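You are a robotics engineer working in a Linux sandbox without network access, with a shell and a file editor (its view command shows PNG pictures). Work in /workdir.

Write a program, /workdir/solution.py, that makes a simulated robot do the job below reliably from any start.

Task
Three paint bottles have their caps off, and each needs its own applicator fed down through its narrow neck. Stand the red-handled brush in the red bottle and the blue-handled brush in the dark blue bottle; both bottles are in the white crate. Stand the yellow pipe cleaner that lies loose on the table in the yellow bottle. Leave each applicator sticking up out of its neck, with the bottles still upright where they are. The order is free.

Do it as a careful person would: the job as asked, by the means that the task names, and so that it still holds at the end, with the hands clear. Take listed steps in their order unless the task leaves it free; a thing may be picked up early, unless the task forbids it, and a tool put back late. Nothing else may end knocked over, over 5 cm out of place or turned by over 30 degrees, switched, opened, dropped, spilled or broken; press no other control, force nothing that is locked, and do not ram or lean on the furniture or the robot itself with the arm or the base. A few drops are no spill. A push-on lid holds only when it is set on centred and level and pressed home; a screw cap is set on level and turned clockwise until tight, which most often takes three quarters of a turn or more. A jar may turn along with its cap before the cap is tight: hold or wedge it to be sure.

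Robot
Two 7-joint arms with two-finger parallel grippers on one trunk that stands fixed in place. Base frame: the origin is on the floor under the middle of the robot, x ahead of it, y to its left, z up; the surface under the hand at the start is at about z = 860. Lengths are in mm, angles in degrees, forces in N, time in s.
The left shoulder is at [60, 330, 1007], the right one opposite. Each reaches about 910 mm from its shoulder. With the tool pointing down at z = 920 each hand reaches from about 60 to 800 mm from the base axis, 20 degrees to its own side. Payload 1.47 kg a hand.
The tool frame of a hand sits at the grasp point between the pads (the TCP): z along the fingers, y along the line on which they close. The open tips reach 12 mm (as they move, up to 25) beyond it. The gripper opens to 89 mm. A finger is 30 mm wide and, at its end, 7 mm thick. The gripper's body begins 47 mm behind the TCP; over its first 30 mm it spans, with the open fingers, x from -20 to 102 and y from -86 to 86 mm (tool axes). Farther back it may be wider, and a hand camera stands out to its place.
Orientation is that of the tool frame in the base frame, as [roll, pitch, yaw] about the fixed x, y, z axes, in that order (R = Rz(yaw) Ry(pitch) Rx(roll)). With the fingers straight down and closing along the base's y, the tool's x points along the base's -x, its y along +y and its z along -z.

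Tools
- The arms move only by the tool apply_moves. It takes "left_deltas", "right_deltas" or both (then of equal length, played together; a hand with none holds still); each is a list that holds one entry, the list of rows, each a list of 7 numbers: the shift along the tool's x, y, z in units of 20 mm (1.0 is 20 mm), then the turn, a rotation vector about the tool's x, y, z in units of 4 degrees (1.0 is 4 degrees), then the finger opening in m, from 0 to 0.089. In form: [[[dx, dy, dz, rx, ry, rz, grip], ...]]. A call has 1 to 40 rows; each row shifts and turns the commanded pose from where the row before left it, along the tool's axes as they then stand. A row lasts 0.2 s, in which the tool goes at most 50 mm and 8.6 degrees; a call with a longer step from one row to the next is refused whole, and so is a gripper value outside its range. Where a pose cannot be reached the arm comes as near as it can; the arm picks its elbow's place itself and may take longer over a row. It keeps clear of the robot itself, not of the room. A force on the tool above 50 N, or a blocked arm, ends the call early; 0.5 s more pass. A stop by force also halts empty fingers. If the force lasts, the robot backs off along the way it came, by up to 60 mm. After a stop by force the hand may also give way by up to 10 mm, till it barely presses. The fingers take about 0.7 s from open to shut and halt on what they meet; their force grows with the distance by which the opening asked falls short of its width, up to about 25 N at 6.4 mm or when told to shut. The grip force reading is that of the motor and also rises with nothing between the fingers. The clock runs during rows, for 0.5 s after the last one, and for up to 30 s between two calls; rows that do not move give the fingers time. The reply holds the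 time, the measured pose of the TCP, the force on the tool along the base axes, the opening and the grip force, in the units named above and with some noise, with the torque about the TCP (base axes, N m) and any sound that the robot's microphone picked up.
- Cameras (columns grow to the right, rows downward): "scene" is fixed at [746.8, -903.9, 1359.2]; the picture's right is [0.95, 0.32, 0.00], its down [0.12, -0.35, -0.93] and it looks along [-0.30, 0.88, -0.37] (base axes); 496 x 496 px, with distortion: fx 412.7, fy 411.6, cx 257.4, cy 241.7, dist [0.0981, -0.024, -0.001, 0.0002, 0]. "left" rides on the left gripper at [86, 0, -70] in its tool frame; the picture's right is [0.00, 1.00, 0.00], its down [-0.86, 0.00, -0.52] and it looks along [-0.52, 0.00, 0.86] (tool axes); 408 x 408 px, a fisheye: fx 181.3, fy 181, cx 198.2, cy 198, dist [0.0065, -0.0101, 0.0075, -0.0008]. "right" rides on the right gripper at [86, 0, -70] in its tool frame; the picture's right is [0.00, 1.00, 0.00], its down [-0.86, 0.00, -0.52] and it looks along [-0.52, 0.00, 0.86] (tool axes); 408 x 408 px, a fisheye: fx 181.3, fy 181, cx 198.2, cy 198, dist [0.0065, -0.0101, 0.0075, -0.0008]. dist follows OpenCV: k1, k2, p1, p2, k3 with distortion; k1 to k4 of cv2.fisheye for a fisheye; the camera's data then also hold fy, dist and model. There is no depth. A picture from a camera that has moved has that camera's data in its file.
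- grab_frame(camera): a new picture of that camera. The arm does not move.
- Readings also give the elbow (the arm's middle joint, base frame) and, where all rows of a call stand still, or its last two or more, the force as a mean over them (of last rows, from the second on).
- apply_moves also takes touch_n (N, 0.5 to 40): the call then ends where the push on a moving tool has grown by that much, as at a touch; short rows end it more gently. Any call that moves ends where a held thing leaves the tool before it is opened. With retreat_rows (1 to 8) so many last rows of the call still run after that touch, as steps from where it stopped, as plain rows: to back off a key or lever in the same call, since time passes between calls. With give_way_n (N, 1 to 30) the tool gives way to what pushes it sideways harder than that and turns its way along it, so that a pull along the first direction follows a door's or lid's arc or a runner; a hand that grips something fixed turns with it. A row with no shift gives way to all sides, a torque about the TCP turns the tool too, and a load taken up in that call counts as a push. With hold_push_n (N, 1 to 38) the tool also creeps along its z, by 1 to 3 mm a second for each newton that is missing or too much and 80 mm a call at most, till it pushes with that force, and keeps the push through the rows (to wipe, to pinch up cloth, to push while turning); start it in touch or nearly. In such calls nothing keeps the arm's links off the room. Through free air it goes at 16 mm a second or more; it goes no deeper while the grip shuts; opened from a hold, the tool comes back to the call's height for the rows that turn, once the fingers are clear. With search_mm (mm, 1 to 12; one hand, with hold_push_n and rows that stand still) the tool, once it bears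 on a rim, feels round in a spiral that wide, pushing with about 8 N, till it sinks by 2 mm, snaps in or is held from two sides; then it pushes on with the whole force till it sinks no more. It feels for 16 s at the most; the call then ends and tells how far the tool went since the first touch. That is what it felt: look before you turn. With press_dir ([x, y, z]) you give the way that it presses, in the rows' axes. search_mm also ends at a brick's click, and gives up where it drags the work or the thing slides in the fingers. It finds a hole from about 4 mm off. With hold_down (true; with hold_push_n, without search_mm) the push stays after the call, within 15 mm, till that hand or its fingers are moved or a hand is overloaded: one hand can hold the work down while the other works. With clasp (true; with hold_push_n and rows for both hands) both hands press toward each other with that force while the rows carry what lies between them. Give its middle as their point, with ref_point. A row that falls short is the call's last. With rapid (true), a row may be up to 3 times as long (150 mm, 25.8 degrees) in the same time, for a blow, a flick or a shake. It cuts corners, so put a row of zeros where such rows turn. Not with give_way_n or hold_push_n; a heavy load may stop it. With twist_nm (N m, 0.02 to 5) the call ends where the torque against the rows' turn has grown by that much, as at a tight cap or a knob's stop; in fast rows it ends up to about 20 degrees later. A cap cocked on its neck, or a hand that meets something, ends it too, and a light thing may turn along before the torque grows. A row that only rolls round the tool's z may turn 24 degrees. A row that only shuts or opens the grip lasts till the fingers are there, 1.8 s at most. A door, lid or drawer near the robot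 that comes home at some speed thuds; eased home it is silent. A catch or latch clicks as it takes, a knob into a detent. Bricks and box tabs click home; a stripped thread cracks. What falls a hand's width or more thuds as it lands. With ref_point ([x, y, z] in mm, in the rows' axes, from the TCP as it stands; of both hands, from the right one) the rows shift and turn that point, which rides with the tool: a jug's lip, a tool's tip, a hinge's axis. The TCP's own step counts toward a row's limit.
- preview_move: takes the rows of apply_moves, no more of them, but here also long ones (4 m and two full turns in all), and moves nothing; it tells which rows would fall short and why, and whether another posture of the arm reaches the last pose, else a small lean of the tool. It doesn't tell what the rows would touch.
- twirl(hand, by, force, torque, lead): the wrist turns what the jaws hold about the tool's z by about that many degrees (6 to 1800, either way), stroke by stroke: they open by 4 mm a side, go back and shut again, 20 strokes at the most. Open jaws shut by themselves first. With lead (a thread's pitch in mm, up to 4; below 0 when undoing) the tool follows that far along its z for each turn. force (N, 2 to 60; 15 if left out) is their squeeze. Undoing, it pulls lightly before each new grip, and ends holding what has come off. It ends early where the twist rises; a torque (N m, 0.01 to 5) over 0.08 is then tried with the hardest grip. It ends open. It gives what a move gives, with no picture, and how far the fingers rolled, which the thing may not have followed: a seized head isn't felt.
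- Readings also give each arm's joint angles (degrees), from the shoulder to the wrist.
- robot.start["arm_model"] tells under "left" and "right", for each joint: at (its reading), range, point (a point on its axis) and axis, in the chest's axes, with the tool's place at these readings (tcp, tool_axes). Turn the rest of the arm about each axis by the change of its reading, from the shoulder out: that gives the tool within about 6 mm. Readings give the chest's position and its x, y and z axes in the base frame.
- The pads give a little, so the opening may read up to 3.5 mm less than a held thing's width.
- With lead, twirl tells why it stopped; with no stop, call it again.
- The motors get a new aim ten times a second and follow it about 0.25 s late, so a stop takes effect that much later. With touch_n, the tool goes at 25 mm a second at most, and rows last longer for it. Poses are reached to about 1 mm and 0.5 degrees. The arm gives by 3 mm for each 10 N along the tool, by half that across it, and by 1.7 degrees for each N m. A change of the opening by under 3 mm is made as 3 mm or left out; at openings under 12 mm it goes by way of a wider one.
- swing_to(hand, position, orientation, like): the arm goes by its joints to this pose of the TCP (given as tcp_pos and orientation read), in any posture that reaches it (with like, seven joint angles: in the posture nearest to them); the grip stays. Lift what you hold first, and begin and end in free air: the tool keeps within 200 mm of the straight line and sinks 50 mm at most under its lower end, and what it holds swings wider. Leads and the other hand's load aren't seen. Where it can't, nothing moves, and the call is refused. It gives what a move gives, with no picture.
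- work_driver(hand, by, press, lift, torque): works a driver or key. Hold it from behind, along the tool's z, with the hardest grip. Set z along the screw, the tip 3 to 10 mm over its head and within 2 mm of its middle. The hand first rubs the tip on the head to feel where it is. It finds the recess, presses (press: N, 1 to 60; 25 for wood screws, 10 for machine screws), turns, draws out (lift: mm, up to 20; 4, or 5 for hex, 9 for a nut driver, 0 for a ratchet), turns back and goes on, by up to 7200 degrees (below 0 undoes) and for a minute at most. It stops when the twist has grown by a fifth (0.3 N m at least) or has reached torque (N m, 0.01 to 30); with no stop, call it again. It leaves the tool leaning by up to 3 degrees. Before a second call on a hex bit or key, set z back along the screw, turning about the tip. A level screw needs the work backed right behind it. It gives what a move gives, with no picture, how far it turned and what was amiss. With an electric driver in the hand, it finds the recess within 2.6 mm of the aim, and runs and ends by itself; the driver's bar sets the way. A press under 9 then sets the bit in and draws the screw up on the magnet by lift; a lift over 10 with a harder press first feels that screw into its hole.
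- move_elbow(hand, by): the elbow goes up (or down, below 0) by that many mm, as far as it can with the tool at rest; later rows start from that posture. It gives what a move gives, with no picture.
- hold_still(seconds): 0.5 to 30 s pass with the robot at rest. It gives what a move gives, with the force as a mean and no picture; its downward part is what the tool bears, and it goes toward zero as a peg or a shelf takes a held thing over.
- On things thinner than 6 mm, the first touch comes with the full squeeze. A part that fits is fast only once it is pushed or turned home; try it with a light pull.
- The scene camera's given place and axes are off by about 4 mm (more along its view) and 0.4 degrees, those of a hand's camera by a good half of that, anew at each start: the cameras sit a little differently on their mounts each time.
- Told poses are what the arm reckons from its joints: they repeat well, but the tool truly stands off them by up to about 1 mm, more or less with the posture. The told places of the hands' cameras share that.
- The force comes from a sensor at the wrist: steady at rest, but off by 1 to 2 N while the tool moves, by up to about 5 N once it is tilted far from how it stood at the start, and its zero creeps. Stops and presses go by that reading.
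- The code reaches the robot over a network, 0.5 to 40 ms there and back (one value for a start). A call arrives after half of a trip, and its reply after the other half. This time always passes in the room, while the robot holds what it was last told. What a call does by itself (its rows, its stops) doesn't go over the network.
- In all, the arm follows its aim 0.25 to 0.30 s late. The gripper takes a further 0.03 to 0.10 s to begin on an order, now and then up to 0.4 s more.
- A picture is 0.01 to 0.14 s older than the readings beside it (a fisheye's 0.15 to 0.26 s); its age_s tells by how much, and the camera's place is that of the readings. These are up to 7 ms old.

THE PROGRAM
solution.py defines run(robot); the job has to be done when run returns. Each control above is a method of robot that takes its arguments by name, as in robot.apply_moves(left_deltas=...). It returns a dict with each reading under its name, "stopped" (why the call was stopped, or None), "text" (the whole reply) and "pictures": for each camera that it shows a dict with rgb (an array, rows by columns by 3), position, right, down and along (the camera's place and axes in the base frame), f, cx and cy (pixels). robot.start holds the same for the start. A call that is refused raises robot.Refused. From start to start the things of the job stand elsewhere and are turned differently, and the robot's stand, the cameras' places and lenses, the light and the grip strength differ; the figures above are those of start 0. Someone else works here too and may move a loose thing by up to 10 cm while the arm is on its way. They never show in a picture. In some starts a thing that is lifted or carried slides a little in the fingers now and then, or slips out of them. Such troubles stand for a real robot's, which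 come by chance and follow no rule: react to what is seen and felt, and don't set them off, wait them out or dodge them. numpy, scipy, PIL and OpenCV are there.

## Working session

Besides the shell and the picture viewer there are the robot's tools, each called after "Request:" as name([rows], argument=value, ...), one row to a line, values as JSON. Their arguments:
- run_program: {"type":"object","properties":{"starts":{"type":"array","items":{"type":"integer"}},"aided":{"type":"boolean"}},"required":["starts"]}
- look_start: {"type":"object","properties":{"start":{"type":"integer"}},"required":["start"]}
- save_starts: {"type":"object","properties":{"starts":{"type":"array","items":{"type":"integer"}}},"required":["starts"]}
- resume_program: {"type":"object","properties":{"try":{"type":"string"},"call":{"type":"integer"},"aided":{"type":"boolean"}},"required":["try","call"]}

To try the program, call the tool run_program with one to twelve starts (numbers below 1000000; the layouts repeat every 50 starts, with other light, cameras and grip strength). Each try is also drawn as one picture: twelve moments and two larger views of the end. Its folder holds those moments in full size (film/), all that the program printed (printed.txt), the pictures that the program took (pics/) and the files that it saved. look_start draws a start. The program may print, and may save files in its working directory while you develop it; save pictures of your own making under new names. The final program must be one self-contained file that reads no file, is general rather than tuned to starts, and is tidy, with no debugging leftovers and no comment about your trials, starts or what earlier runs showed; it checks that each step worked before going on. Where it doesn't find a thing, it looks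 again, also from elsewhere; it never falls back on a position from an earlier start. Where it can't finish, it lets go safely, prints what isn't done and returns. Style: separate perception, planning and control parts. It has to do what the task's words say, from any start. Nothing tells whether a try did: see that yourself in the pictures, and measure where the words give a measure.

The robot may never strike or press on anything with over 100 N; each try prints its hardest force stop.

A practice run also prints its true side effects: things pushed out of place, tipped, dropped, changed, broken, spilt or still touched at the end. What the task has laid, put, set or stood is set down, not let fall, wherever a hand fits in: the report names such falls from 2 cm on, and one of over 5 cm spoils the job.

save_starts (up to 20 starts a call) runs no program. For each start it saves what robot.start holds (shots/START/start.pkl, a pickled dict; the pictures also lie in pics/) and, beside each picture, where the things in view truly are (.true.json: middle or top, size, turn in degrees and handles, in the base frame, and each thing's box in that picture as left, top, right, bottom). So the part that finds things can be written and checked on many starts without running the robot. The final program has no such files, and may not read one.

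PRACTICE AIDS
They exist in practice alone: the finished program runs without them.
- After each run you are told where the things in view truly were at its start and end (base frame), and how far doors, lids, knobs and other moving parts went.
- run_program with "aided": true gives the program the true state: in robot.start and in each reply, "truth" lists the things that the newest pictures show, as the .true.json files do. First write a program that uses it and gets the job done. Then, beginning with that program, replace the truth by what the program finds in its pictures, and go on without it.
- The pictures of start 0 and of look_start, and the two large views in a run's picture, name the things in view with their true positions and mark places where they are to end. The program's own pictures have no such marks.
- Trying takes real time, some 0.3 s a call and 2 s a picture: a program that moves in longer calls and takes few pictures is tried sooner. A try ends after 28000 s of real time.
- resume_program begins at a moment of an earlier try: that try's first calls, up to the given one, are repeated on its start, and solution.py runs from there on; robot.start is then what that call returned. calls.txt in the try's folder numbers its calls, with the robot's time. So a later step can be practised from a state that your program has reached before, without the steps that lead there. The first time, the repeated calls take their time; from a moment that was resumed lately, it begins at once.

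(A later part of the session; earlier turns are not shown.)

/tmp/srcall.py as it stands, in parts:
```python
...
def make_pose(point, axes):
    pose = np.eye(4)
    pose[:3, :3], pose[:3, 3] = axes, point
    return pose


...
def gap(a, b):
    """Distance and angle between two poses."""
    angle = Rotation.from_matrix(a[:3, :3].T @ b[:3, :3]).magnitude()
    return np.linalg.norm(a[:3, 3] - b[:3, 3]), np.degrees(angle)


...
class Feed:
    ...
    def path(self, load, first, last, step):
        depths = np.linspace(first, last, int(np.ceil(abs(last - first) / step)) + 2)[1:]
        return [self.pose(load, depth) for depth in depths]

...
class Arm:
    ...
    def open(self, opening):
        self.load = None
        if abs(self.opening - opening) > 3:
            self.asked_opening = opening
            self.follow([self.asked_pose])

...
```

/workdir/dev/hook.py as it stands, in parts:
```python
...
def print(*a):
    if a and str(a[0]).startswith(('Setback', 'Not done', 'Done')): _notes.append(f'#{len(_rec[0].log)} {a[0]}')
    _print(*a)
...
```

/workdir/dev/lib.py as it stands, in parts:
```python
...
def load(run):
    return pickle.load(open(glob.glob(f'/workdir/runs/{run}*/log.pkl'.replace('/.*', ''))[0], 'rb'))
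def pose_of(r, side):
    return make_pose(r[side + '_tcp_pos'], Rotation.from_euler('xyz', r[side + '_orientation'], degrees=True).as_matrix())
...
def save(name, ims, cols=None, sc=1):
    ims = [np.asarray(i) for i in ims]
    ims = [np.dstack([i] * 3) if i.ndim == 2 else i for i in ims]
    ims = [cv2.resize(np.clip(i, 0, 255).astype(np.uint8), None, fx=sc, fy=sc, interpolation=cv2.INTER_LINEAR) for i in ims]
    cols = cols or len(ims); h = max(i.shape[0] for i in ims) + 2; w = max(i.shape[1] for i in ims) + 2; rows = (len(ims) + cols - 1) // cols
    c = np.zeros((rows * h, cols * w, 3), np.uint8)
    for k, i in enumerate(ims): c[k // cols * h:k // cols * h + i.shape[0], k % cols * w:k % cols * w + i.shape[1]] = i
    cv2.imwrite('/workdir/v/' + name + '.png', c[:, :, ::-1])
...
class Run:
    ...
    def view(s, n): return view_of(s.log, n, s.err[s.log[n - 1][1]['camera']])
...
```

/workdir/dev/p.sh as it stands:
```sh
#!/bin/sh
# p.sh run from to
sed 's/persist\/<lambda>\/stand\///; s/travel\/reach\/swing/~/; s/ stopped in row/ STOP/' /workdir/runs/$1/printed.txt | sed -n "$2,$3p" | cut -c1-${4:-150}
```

```bash
cd /workdir; cat dev/fake.py | head -90; python3 dev/events.py 016 | cut -c1-260
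```

```text
"""Kinematic stand-in for the robot with true positions as perception: tests the planning on all layouts."""
import sys, json, time; sys.path.insert(0, '/workdir/dev')
from lib import *
import srcall as S
class Fake:
    class Refused(Exception): pass
    def __init__(s, n, tweak=None):
        s.start = pickle.load(open(f'/workdir/shots/{n}/start.pkl', 'rb')); s.r = dict(s.start); s.ch = {h: Chain(s.start, h) for h in ('left', 'right')}
        s.T = layout(n); s.log = []; s.travelled = 0
    def put(s, h, q):
        t = s.ch[h].forward(q)[0][0]; s.travelled += np.abs(q - s.r[h + '_joint angles']).max()
        s.r.update({h + '_tcp_pos': t[:3, 3], h + '_orientation': roll_pitch_yaw(t), h + '_joint angles': q, 'stopped': None}); s.log.append((h, q, t))
        import traceback
        if VERBOSE: print('   ', h[0], '/'.join(f.name for f in traceback.extract_stack() if 'srcall' in f.filename and f.name not in ('run', 'persist', '<lambda>', 'stand', 'follow', 'travel')), t[:3, 3].round(), q.round())
        return dict(s.r)
    def swing_to(s, hand, position, orientation, like):
        goal = make_pose(position, Rotation.from_euler('xyz', orientation, degrees=True).as_matrix())
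        return s.put(hand, s.ch[hand].solve(goal, like, 10)[0][0])
    def apply_moves(s, touch_n=None, **k):
        (key, (rows,)), = k.items(); h = key.split('_')[0]; p = pose_of(s.r, h); q = np.array(s.r[h + '_joint angles']); stop = None
        arm = getattr(s.job, h)
        for row in rows:
            assert np.linalg.norm(row[:3]) * 20 <= 50 and np.linalg.norm(row[3:6]) * 4 <= 8.6, row
            p = p @ make_pose(np.array(row[:3]) * 20, Rotation.from_rotvec(np.array(row[3:6]) * 4, degrees=True).as_matrix()); q = s.ch[h].solve(p, q, 10)[0][0]
            if touch_n and (hand_bottom(p, 20) < TABLE + 0.3 or arm.load and arm.held.axis[2] > .8 and arm.load.moved(p).place_of(s.job.necks[arm.load.kind.colour]) > BOTTLE_DEPTH): stop = 'touch'; break
        s.r[h + '_opening'] = max(rows[-1][6] * 1000, 5); r = s.put(h, q); r['stopped'] = stop; return r
    def grab_frame(s, camera): return {'pictures': {camera: s.start['pictures'][camera]}}
def layout(n):
    T = {}
    for f in glob.glob(f'/workdir/shots/{n}/pics/*.true.json'):
        d = json.load(open(f)); d = d['things'] if isinstance(d, dict) else d
        for t in d: T[(t['name'], tuple(t.get('centre', t.get('top'))))] = t
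    return list(T.values())
VERBOSE = '-v' in sys.argv; SHOW = '-s' in sys.argv
def trial(n):
    robot = Fake(n); by = lambda name: [t for t in robot.T if t['name'] == name]
    red = np.array(by('paint red')[0]['top']) + 142 * UP
    yb = by('paint yellow')
    necks = {'red': red, 'blue': red + [48, 37, 0], 'yellow': np.array(yb[0]['top']) + 142 * UP}
    sticks = {}
    for k, t in zip((BLUE_BRUSH, RED_BRUSH), by('art brush')):
        ax = -heading(t['yaw']); sticks[k] = Stick(k, np.array(t['centre']) - 112.5 * ax - UP, ax, -UP)
    assert len(sticks) == 2
    sticks[PIPE_CLEANER] = Stick(PIPE_CLEANER, red * [1, 1, 0] + [309.5 - 800, -275 + 13, 862.7], heading(180), unit([0, .3, -1]))
    rim = lambda c, r, z: [red * [1, 1, 0] + [*c, z] + r * heading(a) for a in range(0, 360, 10)]
    S.find_lying = lambda kind, *a: sticks[kind]
    S.confirm_lying = lambda stick, *a: stick
    S.find_necks = lambda cs, *a: {c: necks[c] for c in cs}
    S.confirm_neck = lambda c, *a: necks[c]
    S.find_clutter = lambda *a: np.array(rim((-257, -240), 45, 946) + rim((-300, 258), 34, 920) + rim((-176, 50), 60, 884))
    S.find_held = lambda load, *a: load
    S.fit_hook = lambda stick, *a: Match(1, stick)
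    S.right_way_round = lambda stick, *a: stick
    S.is_in_place = lambda *a: True
    S.is_standing = lambda *a: True
    S.find_mount_error = lambda v: np.zeros(3)
    init = S.Job.__dict__.get('_init', S.Job.__init__); S.Job._init = init
    def hooked(self, r): init(self, r); r.job = self
    S.Job.__init__ = hooked
    lay = S.Job.__dict__.get('_lay', S.Job.lay_down); S.Job._lay = lay
    def lay2(self, arm):
        load = arm.load; print('lay down', load.kind.name, arm.side); lay(self, arm); st = load.moved(robot.log[-3][2]); sticks[load.kind] = replace(st, tip=st.tip * [1, 1, 0] + 863 * UP, bend=np.cross(UP, st.axis))
    S.Job.lay_down = lay2
    feed = S.Job.__dict__.get('_aim', S.Job.aim); S.Job._aim = feed
    def aim2(self, c):
        r = feed(self, c); e = self.right.pose[:3, :3] @ CAMERA_PLACE + self.right.pose[:3, 3] - r[0].neck
        (VERBOSE or c == 'yellow' or SHOW) and print(f'   {c}: swerve {r[0].direction - azimuth(r[0].neck - self.left.chain.shoulder):.0f} lean {r[0].lean} q', self.left.joints.round(), f'eye {(azimuth(e) - r[0].direction + 180) % 360 - 180:.0f} deg {np.hypot(*e[:2]):.0f}', self.right.joints.round()); return r
    S.Job.aim = aim2
    t = time.time(); print('start', n); S.run(robot); print(f'   {len(robot.log)} moves, joint travel {robot.travelled:.0f}, top {max(l[2][2,3] for l in robot.log):.0f}, {time.time() - t:.0f}s', flush=True)
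if __name__ == '__main__':
    for n in [a for a in sys.argv[1:] if a[0] != '-']:
        try: trial(int(n))
        except (IndexError, AssertionError) as e: print('start', n, 'no truth', repr(e))
016_start19
016_start20
016_start21
016_start22
016_start23
016_start24
016_start25
  #40-41 stand/pick_up/pinch/line/follow art brush1 FELL [443. -36. 865.] -> [458. -35. 865.] yaw -179.0 R[473.5, -35.3, 1008.2]
016_start26
  #88-89 stand/pick_up/pinch/line/follow art brush0 FELL [416. -11. 865.] -> [405. -15. 925.] yaw -166.0 R[413.6, -11.1, 1084.8]
  #89-90 stand/hand_over/offer/travel/reach/swing art brush0 MOVED [405. -15. 925.] -> [403. -13. 865.] yaw -166.0 R[413.8, -11.2, 1084.4]
  #119 stand/pick_up/pinch/line/follow art brush0 SLID in right by [-89.    0.3  14. ]
  #130-131 stand/hand_over/offer/lay_down/open/follow art brush0 FELL [330. 120. 882.] -> [329. 119. 865.] yaw 1.0 R[234.1, 119.7, 889.7]
  #247-248 stand/pick_up/lay_down/open/follow pipe cleaner FELL [372.  -1. 874.] -> [382. -10. 871.] yaw -41.0 R[356.6, -22.9, 901.0]
  #357-358 lay_down/open/follow pipe cleaner FELL [370.  -1. 877.] -> [375.  -6. 869.] yaw -43.0 R[329.4, -469.9, 1199.7]
  #439-440 lay_down/open/follow pipe cleaner FELL [371.  -4. 879.] -> [372.  -5. 867.] yaw -42.0 R[330.1, -470.3, 1200.0]
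016_start27
  #35-36 stand/pick_up/pinch/feel/follow art brush1 MOVED [369. 132. 865.] -> [366.  80. 865.] yaw -18.0 R[379.3, 131.1, 913.8]
016_start28
  #42-43 stand/hand_over/offer/travel/reach/swing art brush1 FELL [ 357.  104. 1176.] -> [ 534. -113.  875.] yaw 149.0 R[423.6, -18.5, 1172.7]
  #43-44 stand/locate/search_table/survey/open/follow art brush1 MOVED [ 534. -113.  875.] -> [ 536. -115.  864.] yaw 149.0 R[423.9, -18.2, 1173.1]
  #117-118 stand/pick_up/pinch/feel/follow art brush0 MOVED [ 373. -149.  865.] -> [ 424. -133.  865.] yaw -66.0 R[379.5, -153.5, 914.4]
016_start29
016_start36
  #116-117 stand/pick_up/pinch/feel/follow art brush0 MOVED [327.  -4. 865.] -> [392. -62. 865.] yaw -118.0 R[324.6, -8.5, 914.8]
```

```bash
cd /workdir; dev/p.sh 016_start20 160 185 200; echo; dev/p.sh 016_start26 78 140 170
```

```text
  #160 256s apply hand_over/line l [395.6, 4.8, 1265.7] q [43, -36, 0, 131, 8, 25, -9] F [-0.8, -1.5, 0.4] w 36.1 
  #161 257s apply hand_over/line l [419.5, -21.7, 1245.7] q [44, -29, 0, 130, 9, 19, -9] F [-0.9, -1.5, 0.8] w 36.1 
  #162 258s apply hand_over/grip l [419.2, -21.3, 1244.3] q [44, -29, 0, 130, 8, 19, -9] F [0.7, -1.4, 0.6] w 5.6 
  #163 260s apply hand_over/open r [420.4, -47.7, 1168.5] q [16, -28, -2, 144, 101, 65, 60] F [-0.3, -0.2, 0.1] w 36.1 
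  #164 261s apply hand_over/line r [400.3, -135.8, 1168.5] q [10, -35, -13, 149, 87, 76, 64] F [-0.3, -0.2, -0.1] w 36.1 
  #165 263s swing feed/aim/park/~ r [330.0, -470.3, 1200.1] q [-27, -39, 0, 116, 1, 88, -8] F [0.2, -0.1, -0.3] w 36.1 
  #166 264s apply feed/aim/open r [330.0, -470.4, 1200.1] q [-27, -39, 0, 116, 1, 88, -8] F [0.2, 0.1, 0.0] w 88.8 
  #167 266s swing feed/aim/~ l [411.8, -177.8, 1190.0] q [52, -6, 2, 118, 1, 7, -1] F [-1.0, -1.5, 0.4] w 2.8 
  #168 270s swing feed/aim/watch_feed/~ r [334.2, -280.5, 1118.4] q [-40, -55, 0, 153, 60, 95, -112] F [0.1, -0.3, 0.0] w 88.8 
  #169 pic right feed/aim/measure_load/look
  #170 271s apply feed/aim/measure_load/line l [427.2, -199.0, 1190.6] q [52, -1, 3, 113, 0, 8, -1] F [-0.9, -1.6, 0.8] w 2.8 
  #171 pic right feed/aim/measure_load/look
  #172 273s apply feed/aim/line l [427.4, -198.9, 1199.4] q [52, -1, 3, 112, 1, 7, 0] F [-0.5, -1.2, 0.3] w 2.8 
  #173 274s apply feed/enter/line l [426.9, -198.7, 1169.2] q [52, 0, 3, 116, 0, 2, 0] F [-0.8, -1.6, 0.7] w 2.8 
  #174 279s apply feed/enter/feel l [424.6, -199.9, 1120.3] q [51, 2, 3, 121, 0, -5, 0] F [-2.6, -3.4, 0.2] w 2.8 
  #175 pic right feed/enter/look
  #176 287s apply feed/lower/feel l [429.0, -197.1, 1033.8] q [56, 9, -1, 127, 0, -18, 0] F [-0.7, -1.5, 0.5] w 2.8 
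  #177 288s apply feed/open l [427.9, -197.9, 1033.8] q [57, 10, -2, 127, 0, -18, 0] F [-0.9, -1.8, 0.5] w 54.3 
  #178 290s apply feed/line l [381.9, -134.3, 1077.0] q [56, -8, 0, 141, 6, -14, -5] F [-1.1, -2.0, 0.6] w 54.3 
  #179 pic right feed/look
  #180 292s swing persist/rest/park/~ r [330.5, -470.4, 1199.7] q [-28, -40, 0, 116, 1, 88, -8] F [0.3, 0.5, -0.2] w 88.8 
  #181 295s swing persist/rest/park/~/swing l [534.6, 205.5, 1135.5] q [13, -24, 0, 129, 4, 37, -7] F [0.0, -0.8, 0.7] w 54.3 
  #182 298s swing persist/rest/park/~/swing l [330.6, 469.7, 1199.7] q [-27, -39, 0, 116, 1, 88, -8] F [0.6, -0.2, 0.2] w 54.3 
Done: all three applicators stand in their bottles.



  #78 123s swing measure_neck/reach/swing l [760.2, 6.0, 1089.0] q [24, 44, 1, 45, -1, 61, 0] F [0.5, -0.3, -0.1] w 88.8 
  #79 pic left measure_neck/look
  #80 127s swing pick_up/park/~ l [330.2, 469.5, 1199.8] q [-27, -40, 0, 117, 1, 88, -8] F [0.2, 0.2, 0.1] w 88.8 
  #81 129s swing pick_up/reach/swing r [412.0, -10.6, 1085.1] q [38, 0, 4, 98, 0, 82, 29] F [0.0, -0.1, -1.2] w 88.8 
  #82 pic right pick_up/pinch/look
  #83 131s apply pick_up/pinch/open r [412.7, -11.0, 1085.1] q [38, 0, 4, 98, 0, 82, 29] F [-0.2, 0.3, -0.8] w 24.1 
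  #84 139s apply pick_up/pinch/feel r [413.2, -10.9, 913.7] q [37, 4, 5, 120, 0, 54, 29] F [-0.1, -0.4, -0.9] w 24.1 
  #85 pic right pick_up/pinch/look
  #86 140s apply pick_up/pinch/line r [413.5, -11.7, 897.6] q [37, 5, 5, 122, 0, 52, 29] F [0.1, 0.2, -0.4] w 24.1 
  #87 142s apply pick_up/pinch/feel r [413.7, -11.0, 885.3] q [37, 6, 5, 122, -1, 50, 29] F [0.2, 0.2, 0.2] w 24.1 STOP 8 (right hand): the force on the tool changed by a
  #88 143s apply pick_up/pinch/grip r [413.7, -11.0, 885.3] q [37, 6, 5, 122, -1, 50, 29] F [0.5, 0.2, -0.3] w 8.7 
  #89 145s apply pick_up/pinch/line r [413.6, -11.1, 1084.8] q [36, 0, 5, 97, 0, 82, 28] F [-0.3, 0.1, -0.9] w 1.1 
  #90 146s swing hand_over/offer/~ r [413.8, -11.2, 1084.4] q [36, 0, 5, 97, 0, 82, 28] F [-0.2, 0.0, -0.5] w 0.0 stopped (right hand): the held thing left the tool; the 
Setback: the red brush slipped out of the right hand.
  #91 148s apply locate/search_table/survey/open r [413.8, -11.2, 1084.4] q [36, 0, 5, 97, 0, 82, 28] F [0.0, 0.1, -0.8] w 88.8 
  #92 150s swing locate/search_table/survey/reach/swing r [239.5, -132.4, 1109.7] q [51, -51, 2, 137, -6, 81, 32] F [0.2, 0.3, -0.7] w 88.8 
  #93 pic right locate/search_table/survey/look
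  #94 151s swing locate/search_table/survey/reach/swing l [319.6, 291.7, 1110.2] q [6, -54, 0, 139, 3, 80, -14] F [0.5, 0.4, 0.2] w 88.8 
  #95 pic left locate/search_table/survey/look
  #96 152s swing locate/search_table/survey/reach/swing r [320.1, -192.4, 1110.4] q [29, -47, 0, 136, -2, 77, 9] F [0.4, 0.6, -0.3] w 88.8 
  #97 pic right locate/search_table/survey/look
  #98 155s swing locate/search_table/survey/reach/swing l [318.8, 172.3, 1110.2] q [32, -46, 1, 135, -2, 76, 13] F [0.4, 0.2, -0.1] w 88.8 
  #99 pic left locate/search_table/survey/look
  #100 156s swing locate/search_table/survey/reach/swing r [319.6, -71.6, 1110.3] q [46, -32, 1, 127, -6, 72, 29] F [0.1, 0.3, -0.7] w 88.8 
  #101 pic right locate/search_table/survey/look
  #102 158s swing locate/search_table/survey/reach/swing l [388.5, 231.9, 1110.0] q [15, -38, 0, 131, 1, 72, -4] F [0.4, 0.0, 0.1] w 88.8 
  #103 pic left locate/search_table/survey/look
  #104 160s swing locate/search_table/survey/reach/swing r [388.8, -132.0, 1110.3] q [32, -29, 0, 125, -3, 69, 13] F [-0.1, 0.6, -0.6] w 88.8 
  #105 pic right locate/search_table/survey/look
  #106 161s swing locate/search_table/survey/reach/swing l [459.0, 232.2, 1109.8] q [12, -24, 0, 121, 2, 68, -7] F [0.5, 0.1, -0.2] w 88.8 
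  #107 pic left locate/search_table/survey/look
  #108 162s swing locate/search_table/survey/reach/swing r [459.0, -132.0, 1109.8] q [26, -18, 0, 116, -1, 67, 7] F [0.2, 0.3, -0.5] w 88.8 
  #109 pic right locate/search_table/survey/look
  #110 172s swing pick_up/park/~ l [329.8, 469.7, 1199.5] q [-27, -40, -1, 116, 1, 88, -8] F [0.5, -0.3, 0.1] w 88.8 
  #111 174s swing pick_up/reach/swing r [404.4, -13.7, 1085.0] q [38, -2, 3, 100, 0, 82, 28] F [0.2, 0.1, -0.9] w 88.8 
  #112 pic right pick_up/pinch/look
  #113 177s apply pick_up/pinch/open r [404.4, -13.7, 1085.0] q [38, -2, 3, 100, 0, 82, 28] F [0.3, 0.2, -0.8] w 23.5 
  #114 185s apply pick_up/pinch/feel r [404.7, -13.3, 913.2] q [37, 3, 4, 122, 0, 54, 29] F [0.0, 0.1, -1.3] w 23.5 
  #115 pic right pick_up/pinch/look
  #116 186s apply pick_up/pinch/line r [404.7, -13.4, 897.8] q [37, 4, 4, 123, 0, 51, 29] F [0.6, 0.6, -0.7] w 23.5 
  #117 188s apply pick_up/pinch/feel r [404.7, -13.7, 885.1] q [37, 5, 4, 124, 0, 49, 29] F [0.5, 0.3, -0.2] w 23.5 STOP 9 (right hand): the force on the tool changed by 
  #118 189s apply pick_up/pinch/grip r [404.6, -13.7, 885.2] q [37, 5, 4, 124, 0, 49, 29] F [0.1, 0.1, -0.2] w 8.7 
  #119 191s apply pick_up/pinch/line r [404.1, -14.5, 1085.0] q [36, -2, 5, 100, 0, 82, 28] F [0.1, 0.4, -1.2] w 4.5 
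  #120 194s swing hand_over/offer/~ r [349.0, 35.0, 1170.3] q [26, -14, 2, 112, 50, 78, -39] F [-0.6, -0.5, -1.7] w 4.5 
  #121 196s swing hand_over/offer/~ r [426.5, -20.8, 1177.6] q [19, -25, 0, 141, 104, 62, -119] F [0.0, 0.5, -1.6] w 4.5 
  #122 200s swing hand_over/offer/~ l [340.8, 46.0, 1224.1] q [45, -55, 0, 158, 0, 1, 0] F [0.9, -0.1, -0.3] w 88.8 
  #123 pic left hand_over/offer/measure_load/look
  #124 201s apply hand_over/offer/measure_load/line r [421.0, -46.4, 1177.7] q [17, -28, -3, 143, 101, 64, -117] F [0.3, 0.0, -1.9] w 4.5 
  #125 pic left hand_over/offer/measure_load/look
  #126 205s swing hand_over/offer/lay_down/park/~ l [330.3, 470.6, 1199.5] q [-27, -40, -1, 116, 1, 88, -8] F [0.6, -0.3, -0.1] w 88.8 
  #127 208s swing hand_over/offer/lay_down/~ r [254.3, 65.0, 1199.3] q [46, -14, -2, 104, 39, 85, -98] F [-0.7, -0.8, -1.6] w 4.5 
  #128 209s swing hand_over/offer/lay_down/~ r [235.5, 119.9, 1088.3] q [71, -3, 5, 103, -18, 76, -99] F [0.7, 0.9, -0.3] w 4.5 
  #129 218s apply hand_over/offer/lay_down/feel r [234.2, 119.8, 900.3] q [68, 4, 6, 125, -24, 48, -88] F [0.7, 0.6, -0.9] w 4.5 
  #130 220s apply hand_over/offer/lay_down/feel r [234.1, 120.0, 889.8] q [68, 5, 6, 126, -25, 46, -87] F [1.0, 0.7, -0.6] w 4.5 
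  #131 221s apply hand_over/offer/lay_down/open r [234.1, 119.7, 889.7] q [68, 5, 6, 126, -25, 46, -87] F [0.3, 0.6, -0.4] w 30.0 
  #132 223s apply hand_over/offer/lay_down/line r [231.9, 119.6, 1085.3] q [67, -3, 9, 104, -17, 75, -99] F [0.8, 0.6, -0.8] w 30.0 
Setback: the red brush sits too far along in the right hand to be handed over.
  #133 224s apply locate/search_table/survey/open r [231.8, 119.6, 1085.8] q [67, -3, 9, 104, -17, 76, -99] F [0.6, 0.5, -0.6] w 88.5 
  #134 228s swing locate/search_table/survey/reach/swing r [239.0, -132.6, 1110.0] q [51, -51, 2, 137, -6, 81, 33] F [0.3, 0.6, -0.6] w 88.5 
  #135 pic right locate/search_table/survey/look
  #136 229s swing locate/search_table/survey/reach/swing l [319.1, 291.8, 1109.9] q [6, -54, 0, 139, 3, 80, -14] F [0.6, -0.2, 0.1] w 88.8 
  #137 pic left locate/search_table/survey/look
  #138 230s swing locate/search_table/survey/reach/swing r [319.0, -192.6, 1110.6] q [29, -48, 0, 136, -2, 77, 9] F [0.3, 0.2, -1.2] w 88.5 
```

```bash
cd /workdir; cat > /tmp/a.py <<'E'
import sys; sys.path.insert(0,'/workdir/dev')
from lib import *
R=Run('016_start20/.')
for n in range(167,179):
    r=R.log[n-1][2]
    if 'left_tcp_pos' in r: print(n,R.log[n-1][0],r['left_tcp_pos'],r['left_orientation'],r['left_ft_force'],r['left_wrist_torque'],'|R',r['right_tcp_pos'],r['right_ft_force'],[ (t['name'][:9],t.get('centre',t.get('top')),t.get('tilt')) for t in r.get('truth',[]) if 'yellow' in t['name'] or 'pipe' in t['name']])
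print(R.log[173][2]['text'][:900])
save('a',[R.view(n).rgb for n in (169,171,175,179)],2,1.3)
E
python3 /tmp/a.py | cut -c1-330; ls runs/016_start20 runs/016_start20/film
```

```text
167 swing_to [411.8, -177.8, 1190.0] [-178.8, -60.2, -56.7] [-1.0, -1.5, 0.4] [0.17, -0.05, 0.24] |R [330.0, -469.8, 1199.8] [0.4, 0.2, 0.0] [('pipe clea', [423.0, -179.0, 1139.0], 2), ('paint yel', [431.0, -205.0, 864.0], None)]
168 swing_to [411.8, -178.2, 1190.7] [-178.8, -60.2, -56.7] [-0.9, -1.5, 0.4] [0.18, -0.03, 0.23] |R [334.2, -280.5, 1118.4] [0.1, -0.3, 0.0] [('pipe clea', [423.0, -179.0, 1140.0], 2), ('paint yel', [431.0, -205.0, 864.0], None)]
170 apply_moves [427.2, -199.0, 1190.6] [-178.7, -60.2, -56.7] [-0.9, -1.6, 0.8] [0.22, -0.01, 0.24] |R [333.9, -281.3, 1118.6] [0.1, 0.0, 0.2] [('pipe clea', [439.0, -200.0, 1140.0], 2), ('paint yel', [431.0, -205.0, 864.0], None)]
172 apply_moves [427.4, -198.9, 1199.4] [179.7, -61.2, -55.0] [-0.5, -1.2, 0.3] [0.16, -0.01, 0.17] |R [334.0, -281.2, 1118.6] [0.1, 0.0, 0.3] [('pipe clea', [439.0, -201.0, 1148.0], 0), ('paint yel', [431.0, -205.0, 864.0], None)]
173 apply_moves [426.9, -198.7, 1169.2] [179.8, -61.2, -55.1] [-0.8, -1.6, 0.7] [0.21, 0.0, 0.23] |R [334.0, -281.3, 1118.6] [0.0, 0.1, 0.1] [('pipe clea', [438.0, -201.0, 1118.0], 0), ('paint yel', [431.0, -205.0, 864.0], None)]
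174 apply_moves [424.6, -199.9, 1120.3] [179.9, -61.3, -55.5] [-2.6, -3.4, 0.2] [0.25, -0.11, 0.42] |R [333.7, -281.5, 1118.6] [-0.6, -0.7, 0.1] [('pipe clea', [436.0, -202.0, 1069.0], 0), ('paint yel', [431.0, -205.0, 864.0], None)]
176 apply_moves [429.0, -197.1, 1033.8] [-179.8, -61.3, -55.1] [-0.7, -1.5, 0.5] [0.18, -0.01, 0.22] |R [333.9, -280.8, 1118.8] [-0.2, -0.3, 0.2] [('pipe clea', [440.0, -199.0, 983.0], 0), ('paint yel', [432.0, -206.0, 864.0], None)]
177 apply_moves [427.9, -197.9, 1033.8] [-179.7, -61.3, -55.2] [-0.9, -1.8, 0.5] [0.21, -0.03, 0.26] |R [333.9, -280.8, 1118.8] [-0.3, -0.2, 0.0] [('pipe clea', [444.0, -207.0, 992.0], 7), ('paint yel', [432.0, -206.0, 864.0], None)]
178 apply_moves [381.9, -134.3, 1077.0] [-179.7, -61.3, -55.3] [-1.1, -2.0, 0.6] [0.22, -0.02, 0.28] |R [333.9, -280.9, 1118.7] [-0.3, -0.3, -0.2] [('pipe clea', [442.0, -209.0, 993.0], 16), ('paint yel', [432.0, -206.0, 864.0], None)]
time: 279.3
left_tcp_pos: [424.6, -199.9, 1120.3]
left_orientation: [179.9, -61.3, -55.5]
left_ft_force: [-2.6, -3.4, 0.2]
left_wrist_torque: [0.25, -0.11, 0.42]
left_opening: 2.8
left_grip_force: 24.1
left_joint angles: [51.6, 2.0, 3.9, 121.8, 0.6, -5.0, -0.6]
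left_elbow: [95.9, 279.1, 1298.0]
right_tcp_pos: [333.7, -281.5, 1118.6]
right_orientation: [160.6, -60.1, 81.0]
right_ft_force: [-0.6, -0.7, 0.1]
right_wrist_torque: [0.01, -0.04, -0.03]
right_opening: 88.8
right_grip_force: 0.1
right_joint angles: [-40.9, -55.5, -0.8, 153.1, 60.0, 95.4, -112.3]
right_elbow: [-100.9, -191.8, 1216.1]
left joints allow a turn about the tool's z of: [230.0, -240.0]
chest position: [-0.4, -0.1, 1006.9]
chest axes: [[1.0, 0.0, 0.0003], [0.0, 1.0, 0.0002], [-0.0003, -0.0002, 1.0]]
runs/016_start20:
calls.txt
film
film.png
log.pkl
pics
printed.txt
seen.pkl
solution.py

runs/016_start20/film:
00_0s.png
01_28s.png
02_47s.png
03_66s.png
04_84s.png
05_109s.png
06_123s.png
07_153s.png
08_179s.png
09_218s.png
10_257s.png
11_298s.png
```

View /workdir/v/a.png

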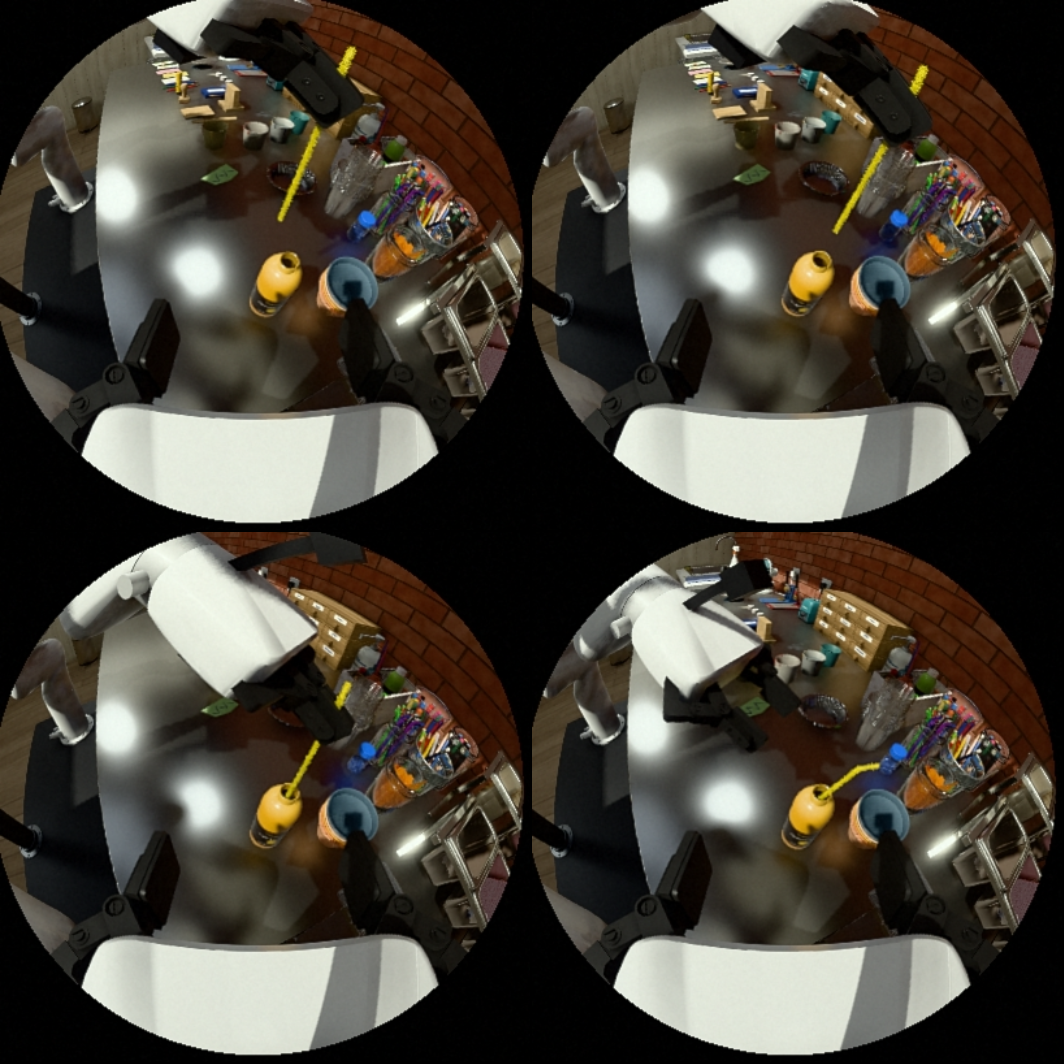

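```bash
cd /workdir; cat > /tmp/a.py <<'E'
import sys; sys.path.insert(0,'/workdir/dev')
from lib import *
out=[]
for p in sorted(glob.glob('runs/01[1-6]_*/log.pkl')):
    start,log=pickle.load(open(p,'rb'))
    A={h:pose_of(start,h) for h in('left','right')}; M=dict(A); prevn={}
    for n,(name,k,r,who) in enumerate(log,1):
        if isinstance(r,str): continue
        if name=='swing_to':
            h=k['hand']; A[h]=make_pose(k['position'],Rotation.from_euler('xyz',k['orientation'],degrees=True).as_matrix()); M[h]=pose_of(r,h); prevn[h]=(n,'swing',r[h+'_joint angles'][5])
            if r['stopped']: A[h]=M[h]
        elif name=='apply_moves':
            h='left' if 'left_deltas' in k else 'right'; D=np.eye(4)
            for row in k[h+'_deltas'][0]: D=D@make_pose(np.array(row[:3])*20,Rotation.from_rotvec(np.array(row[3:6])*4,degrees=True).as_matrix())
            m=pose_of(r,h); d=gap(A[h],M[h])
            if not r['stopped'] and (d[0]>2.0 or d[1]>0.8): out.append((p[5:16],n,h,prevn.get(h),np.round(d,1).tolist(),'vs asked',np.round(gap(A[h]@D,m),1).tolist(),'vs measured',np.round(gap(M[h]@D,m),1).tolist(),who[-3]))
            A[h]=A[h]@D; M[h]=m; prevn[h]=(n,who[-3],r[h+'_joint angles'][5])
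            if r['stopped']: A[h]=m
print(len(out))
for o in out[:45]: print(*o)
E
python3 /tmp/a.py | cut -c1-200
```

```text
26
012_start0/ 233 left (232, 'lower', -20.4) [2.4, 0.2] vs asked [1.3, 0.2] vs measured [1.2, 0.1] feed
012_start1/ 169 left (168, 'lower', -14.5) [2.1, 0.2] vs asked [2.1, 0.2] vs measured [0.1, 0.1] feed
012_start1/ 170 left (169, 'feed', -14.5) [2.1, 0.2] vs asked [2.4, 0.5] vs measured [1.4, 0.6] feed
012_start4/ 133 right (131, 'pinch', 62.2) [2.1, 0.1] vs asked [2.1, 0.3] vs measured [0.4, 0.4] pinch
012_start5/ 86 right (84, 'pinch', 53.1) [2.0, 0.2] vs asked [2.0, 0.2] vs measured [0.3, 0.1] pinch
013_start11 37 right (35, 'pinch', 61.1) [2.1, 0.1] vs asked [1.7, 0.1] vs measured [0.6, 0.1] pinch
013_start11 123 right (120, 'pinch', 89.4) [2.7, 0.4] vs asked [2.5, 0.4] vs measured [0.5, 0.0] survey
013_start11 209 right (208, 'lay_down', 55.0) [2.1, 0.3] vs asked [2.1, 0.3] vs measured [0.1, 0.0] lay_down
013_start11 210 right (209, 'lay_down', 55.0) [2.1, 0.3] vs asked [2.7, 0.0] vs measured [1.1, 0.3] lay_down
013_start11 213 right (210, 'lay_down', 85.3) [2.7, 0.0] vs asked [2.0, 0.0] vs measured [0.8, 0.0] survey
013_start14 163 left (161, 'enter', -6.5) [2.1, 0.3] vs asked [1.6, 0.2] vs measured [1.5, 0.3] lower
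013_start15 88 right (85, 'pinch', 81.8) [2.1, 0.1] vs asked [2.0, 0.1] vs measured [0.4, 0.0] survey
013_start15 109 right (107, 'pinch', 53.3) [2.0, 0.2] vs asked [1.7, 0.1] vs measured [0.7, 0.2] pinch
013_start16 256 right (255, 'lay_down', 52.0) [2.3, 0.1] vs asked [1.8, 0.1] vs measured [0.9, 0.0] lay_down
013_start17 36 right (34, 'pinch', 53.4) [2.1, 0.3] vs asked [1.6, 0.4] vs measured [1.7, 0.7] pinch
013_start17 57 right (55, 'swing', 84.1) [2.4, 0.3] vs asked [0.3, 0.1] vs measured [2.5, 0.3] pinch
013_start8/ 37 right (36, 'pinch', 83.5) [2.2, 0.1] vs asked [1.8, 0.1] vs measured [0.6, 0.0] survey
013_start8/ 105 right (103, 'pinch', 55.5) [2.1, 0.3] vs asked [1.7, 0.2] vs measured [0.5, 0.3] pinch
015_start16 203 left (202, 'feed', -20.8) [2.0, 0.3] vs asked [1.3, 0.0] vs measured [1.7, 0.3] feed
016_start20 176 left (174, 'enter', -5.0) [2.5, 0.3] vs asked [1.9, 0.1] vs measured [3.1, 0.4] lower
016_start22 38 right (36, 'pinch', 57.0) [2.6, 0.1] vs asked [2.0, 0.3] vs measured [0.8, 0.1] pinch
016_start24 86 right (84, 'pinch', 53.1) [2.2, 0.1] vs asked [1.5, 0.3] vs measured [0.9, 0.3] pinch
016_start26 133 right (132, 'lay_down', 75.9) [2.2, 0.0] vs asked [2.4, 0.1] vs measured [0.5, 0.1] survey
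016_start26 298 right (296, 'swing', 82.2) [2.1, 0.1] vs asked [0.9, 0.1] vs measured [1.3, 0.1] pinch
016_start27 64 right (62, 'pinch', 56.6) [2.7, 0.1] vs asked [2.5, 0.2] vs measured [0.4, 0.1] pinch
016_start28 195 right (193, 'pinch', 66.4) [2.3, 0.1] vs asked [1.9, 0.2] vs measured [0.6, 0.3] pinch
```

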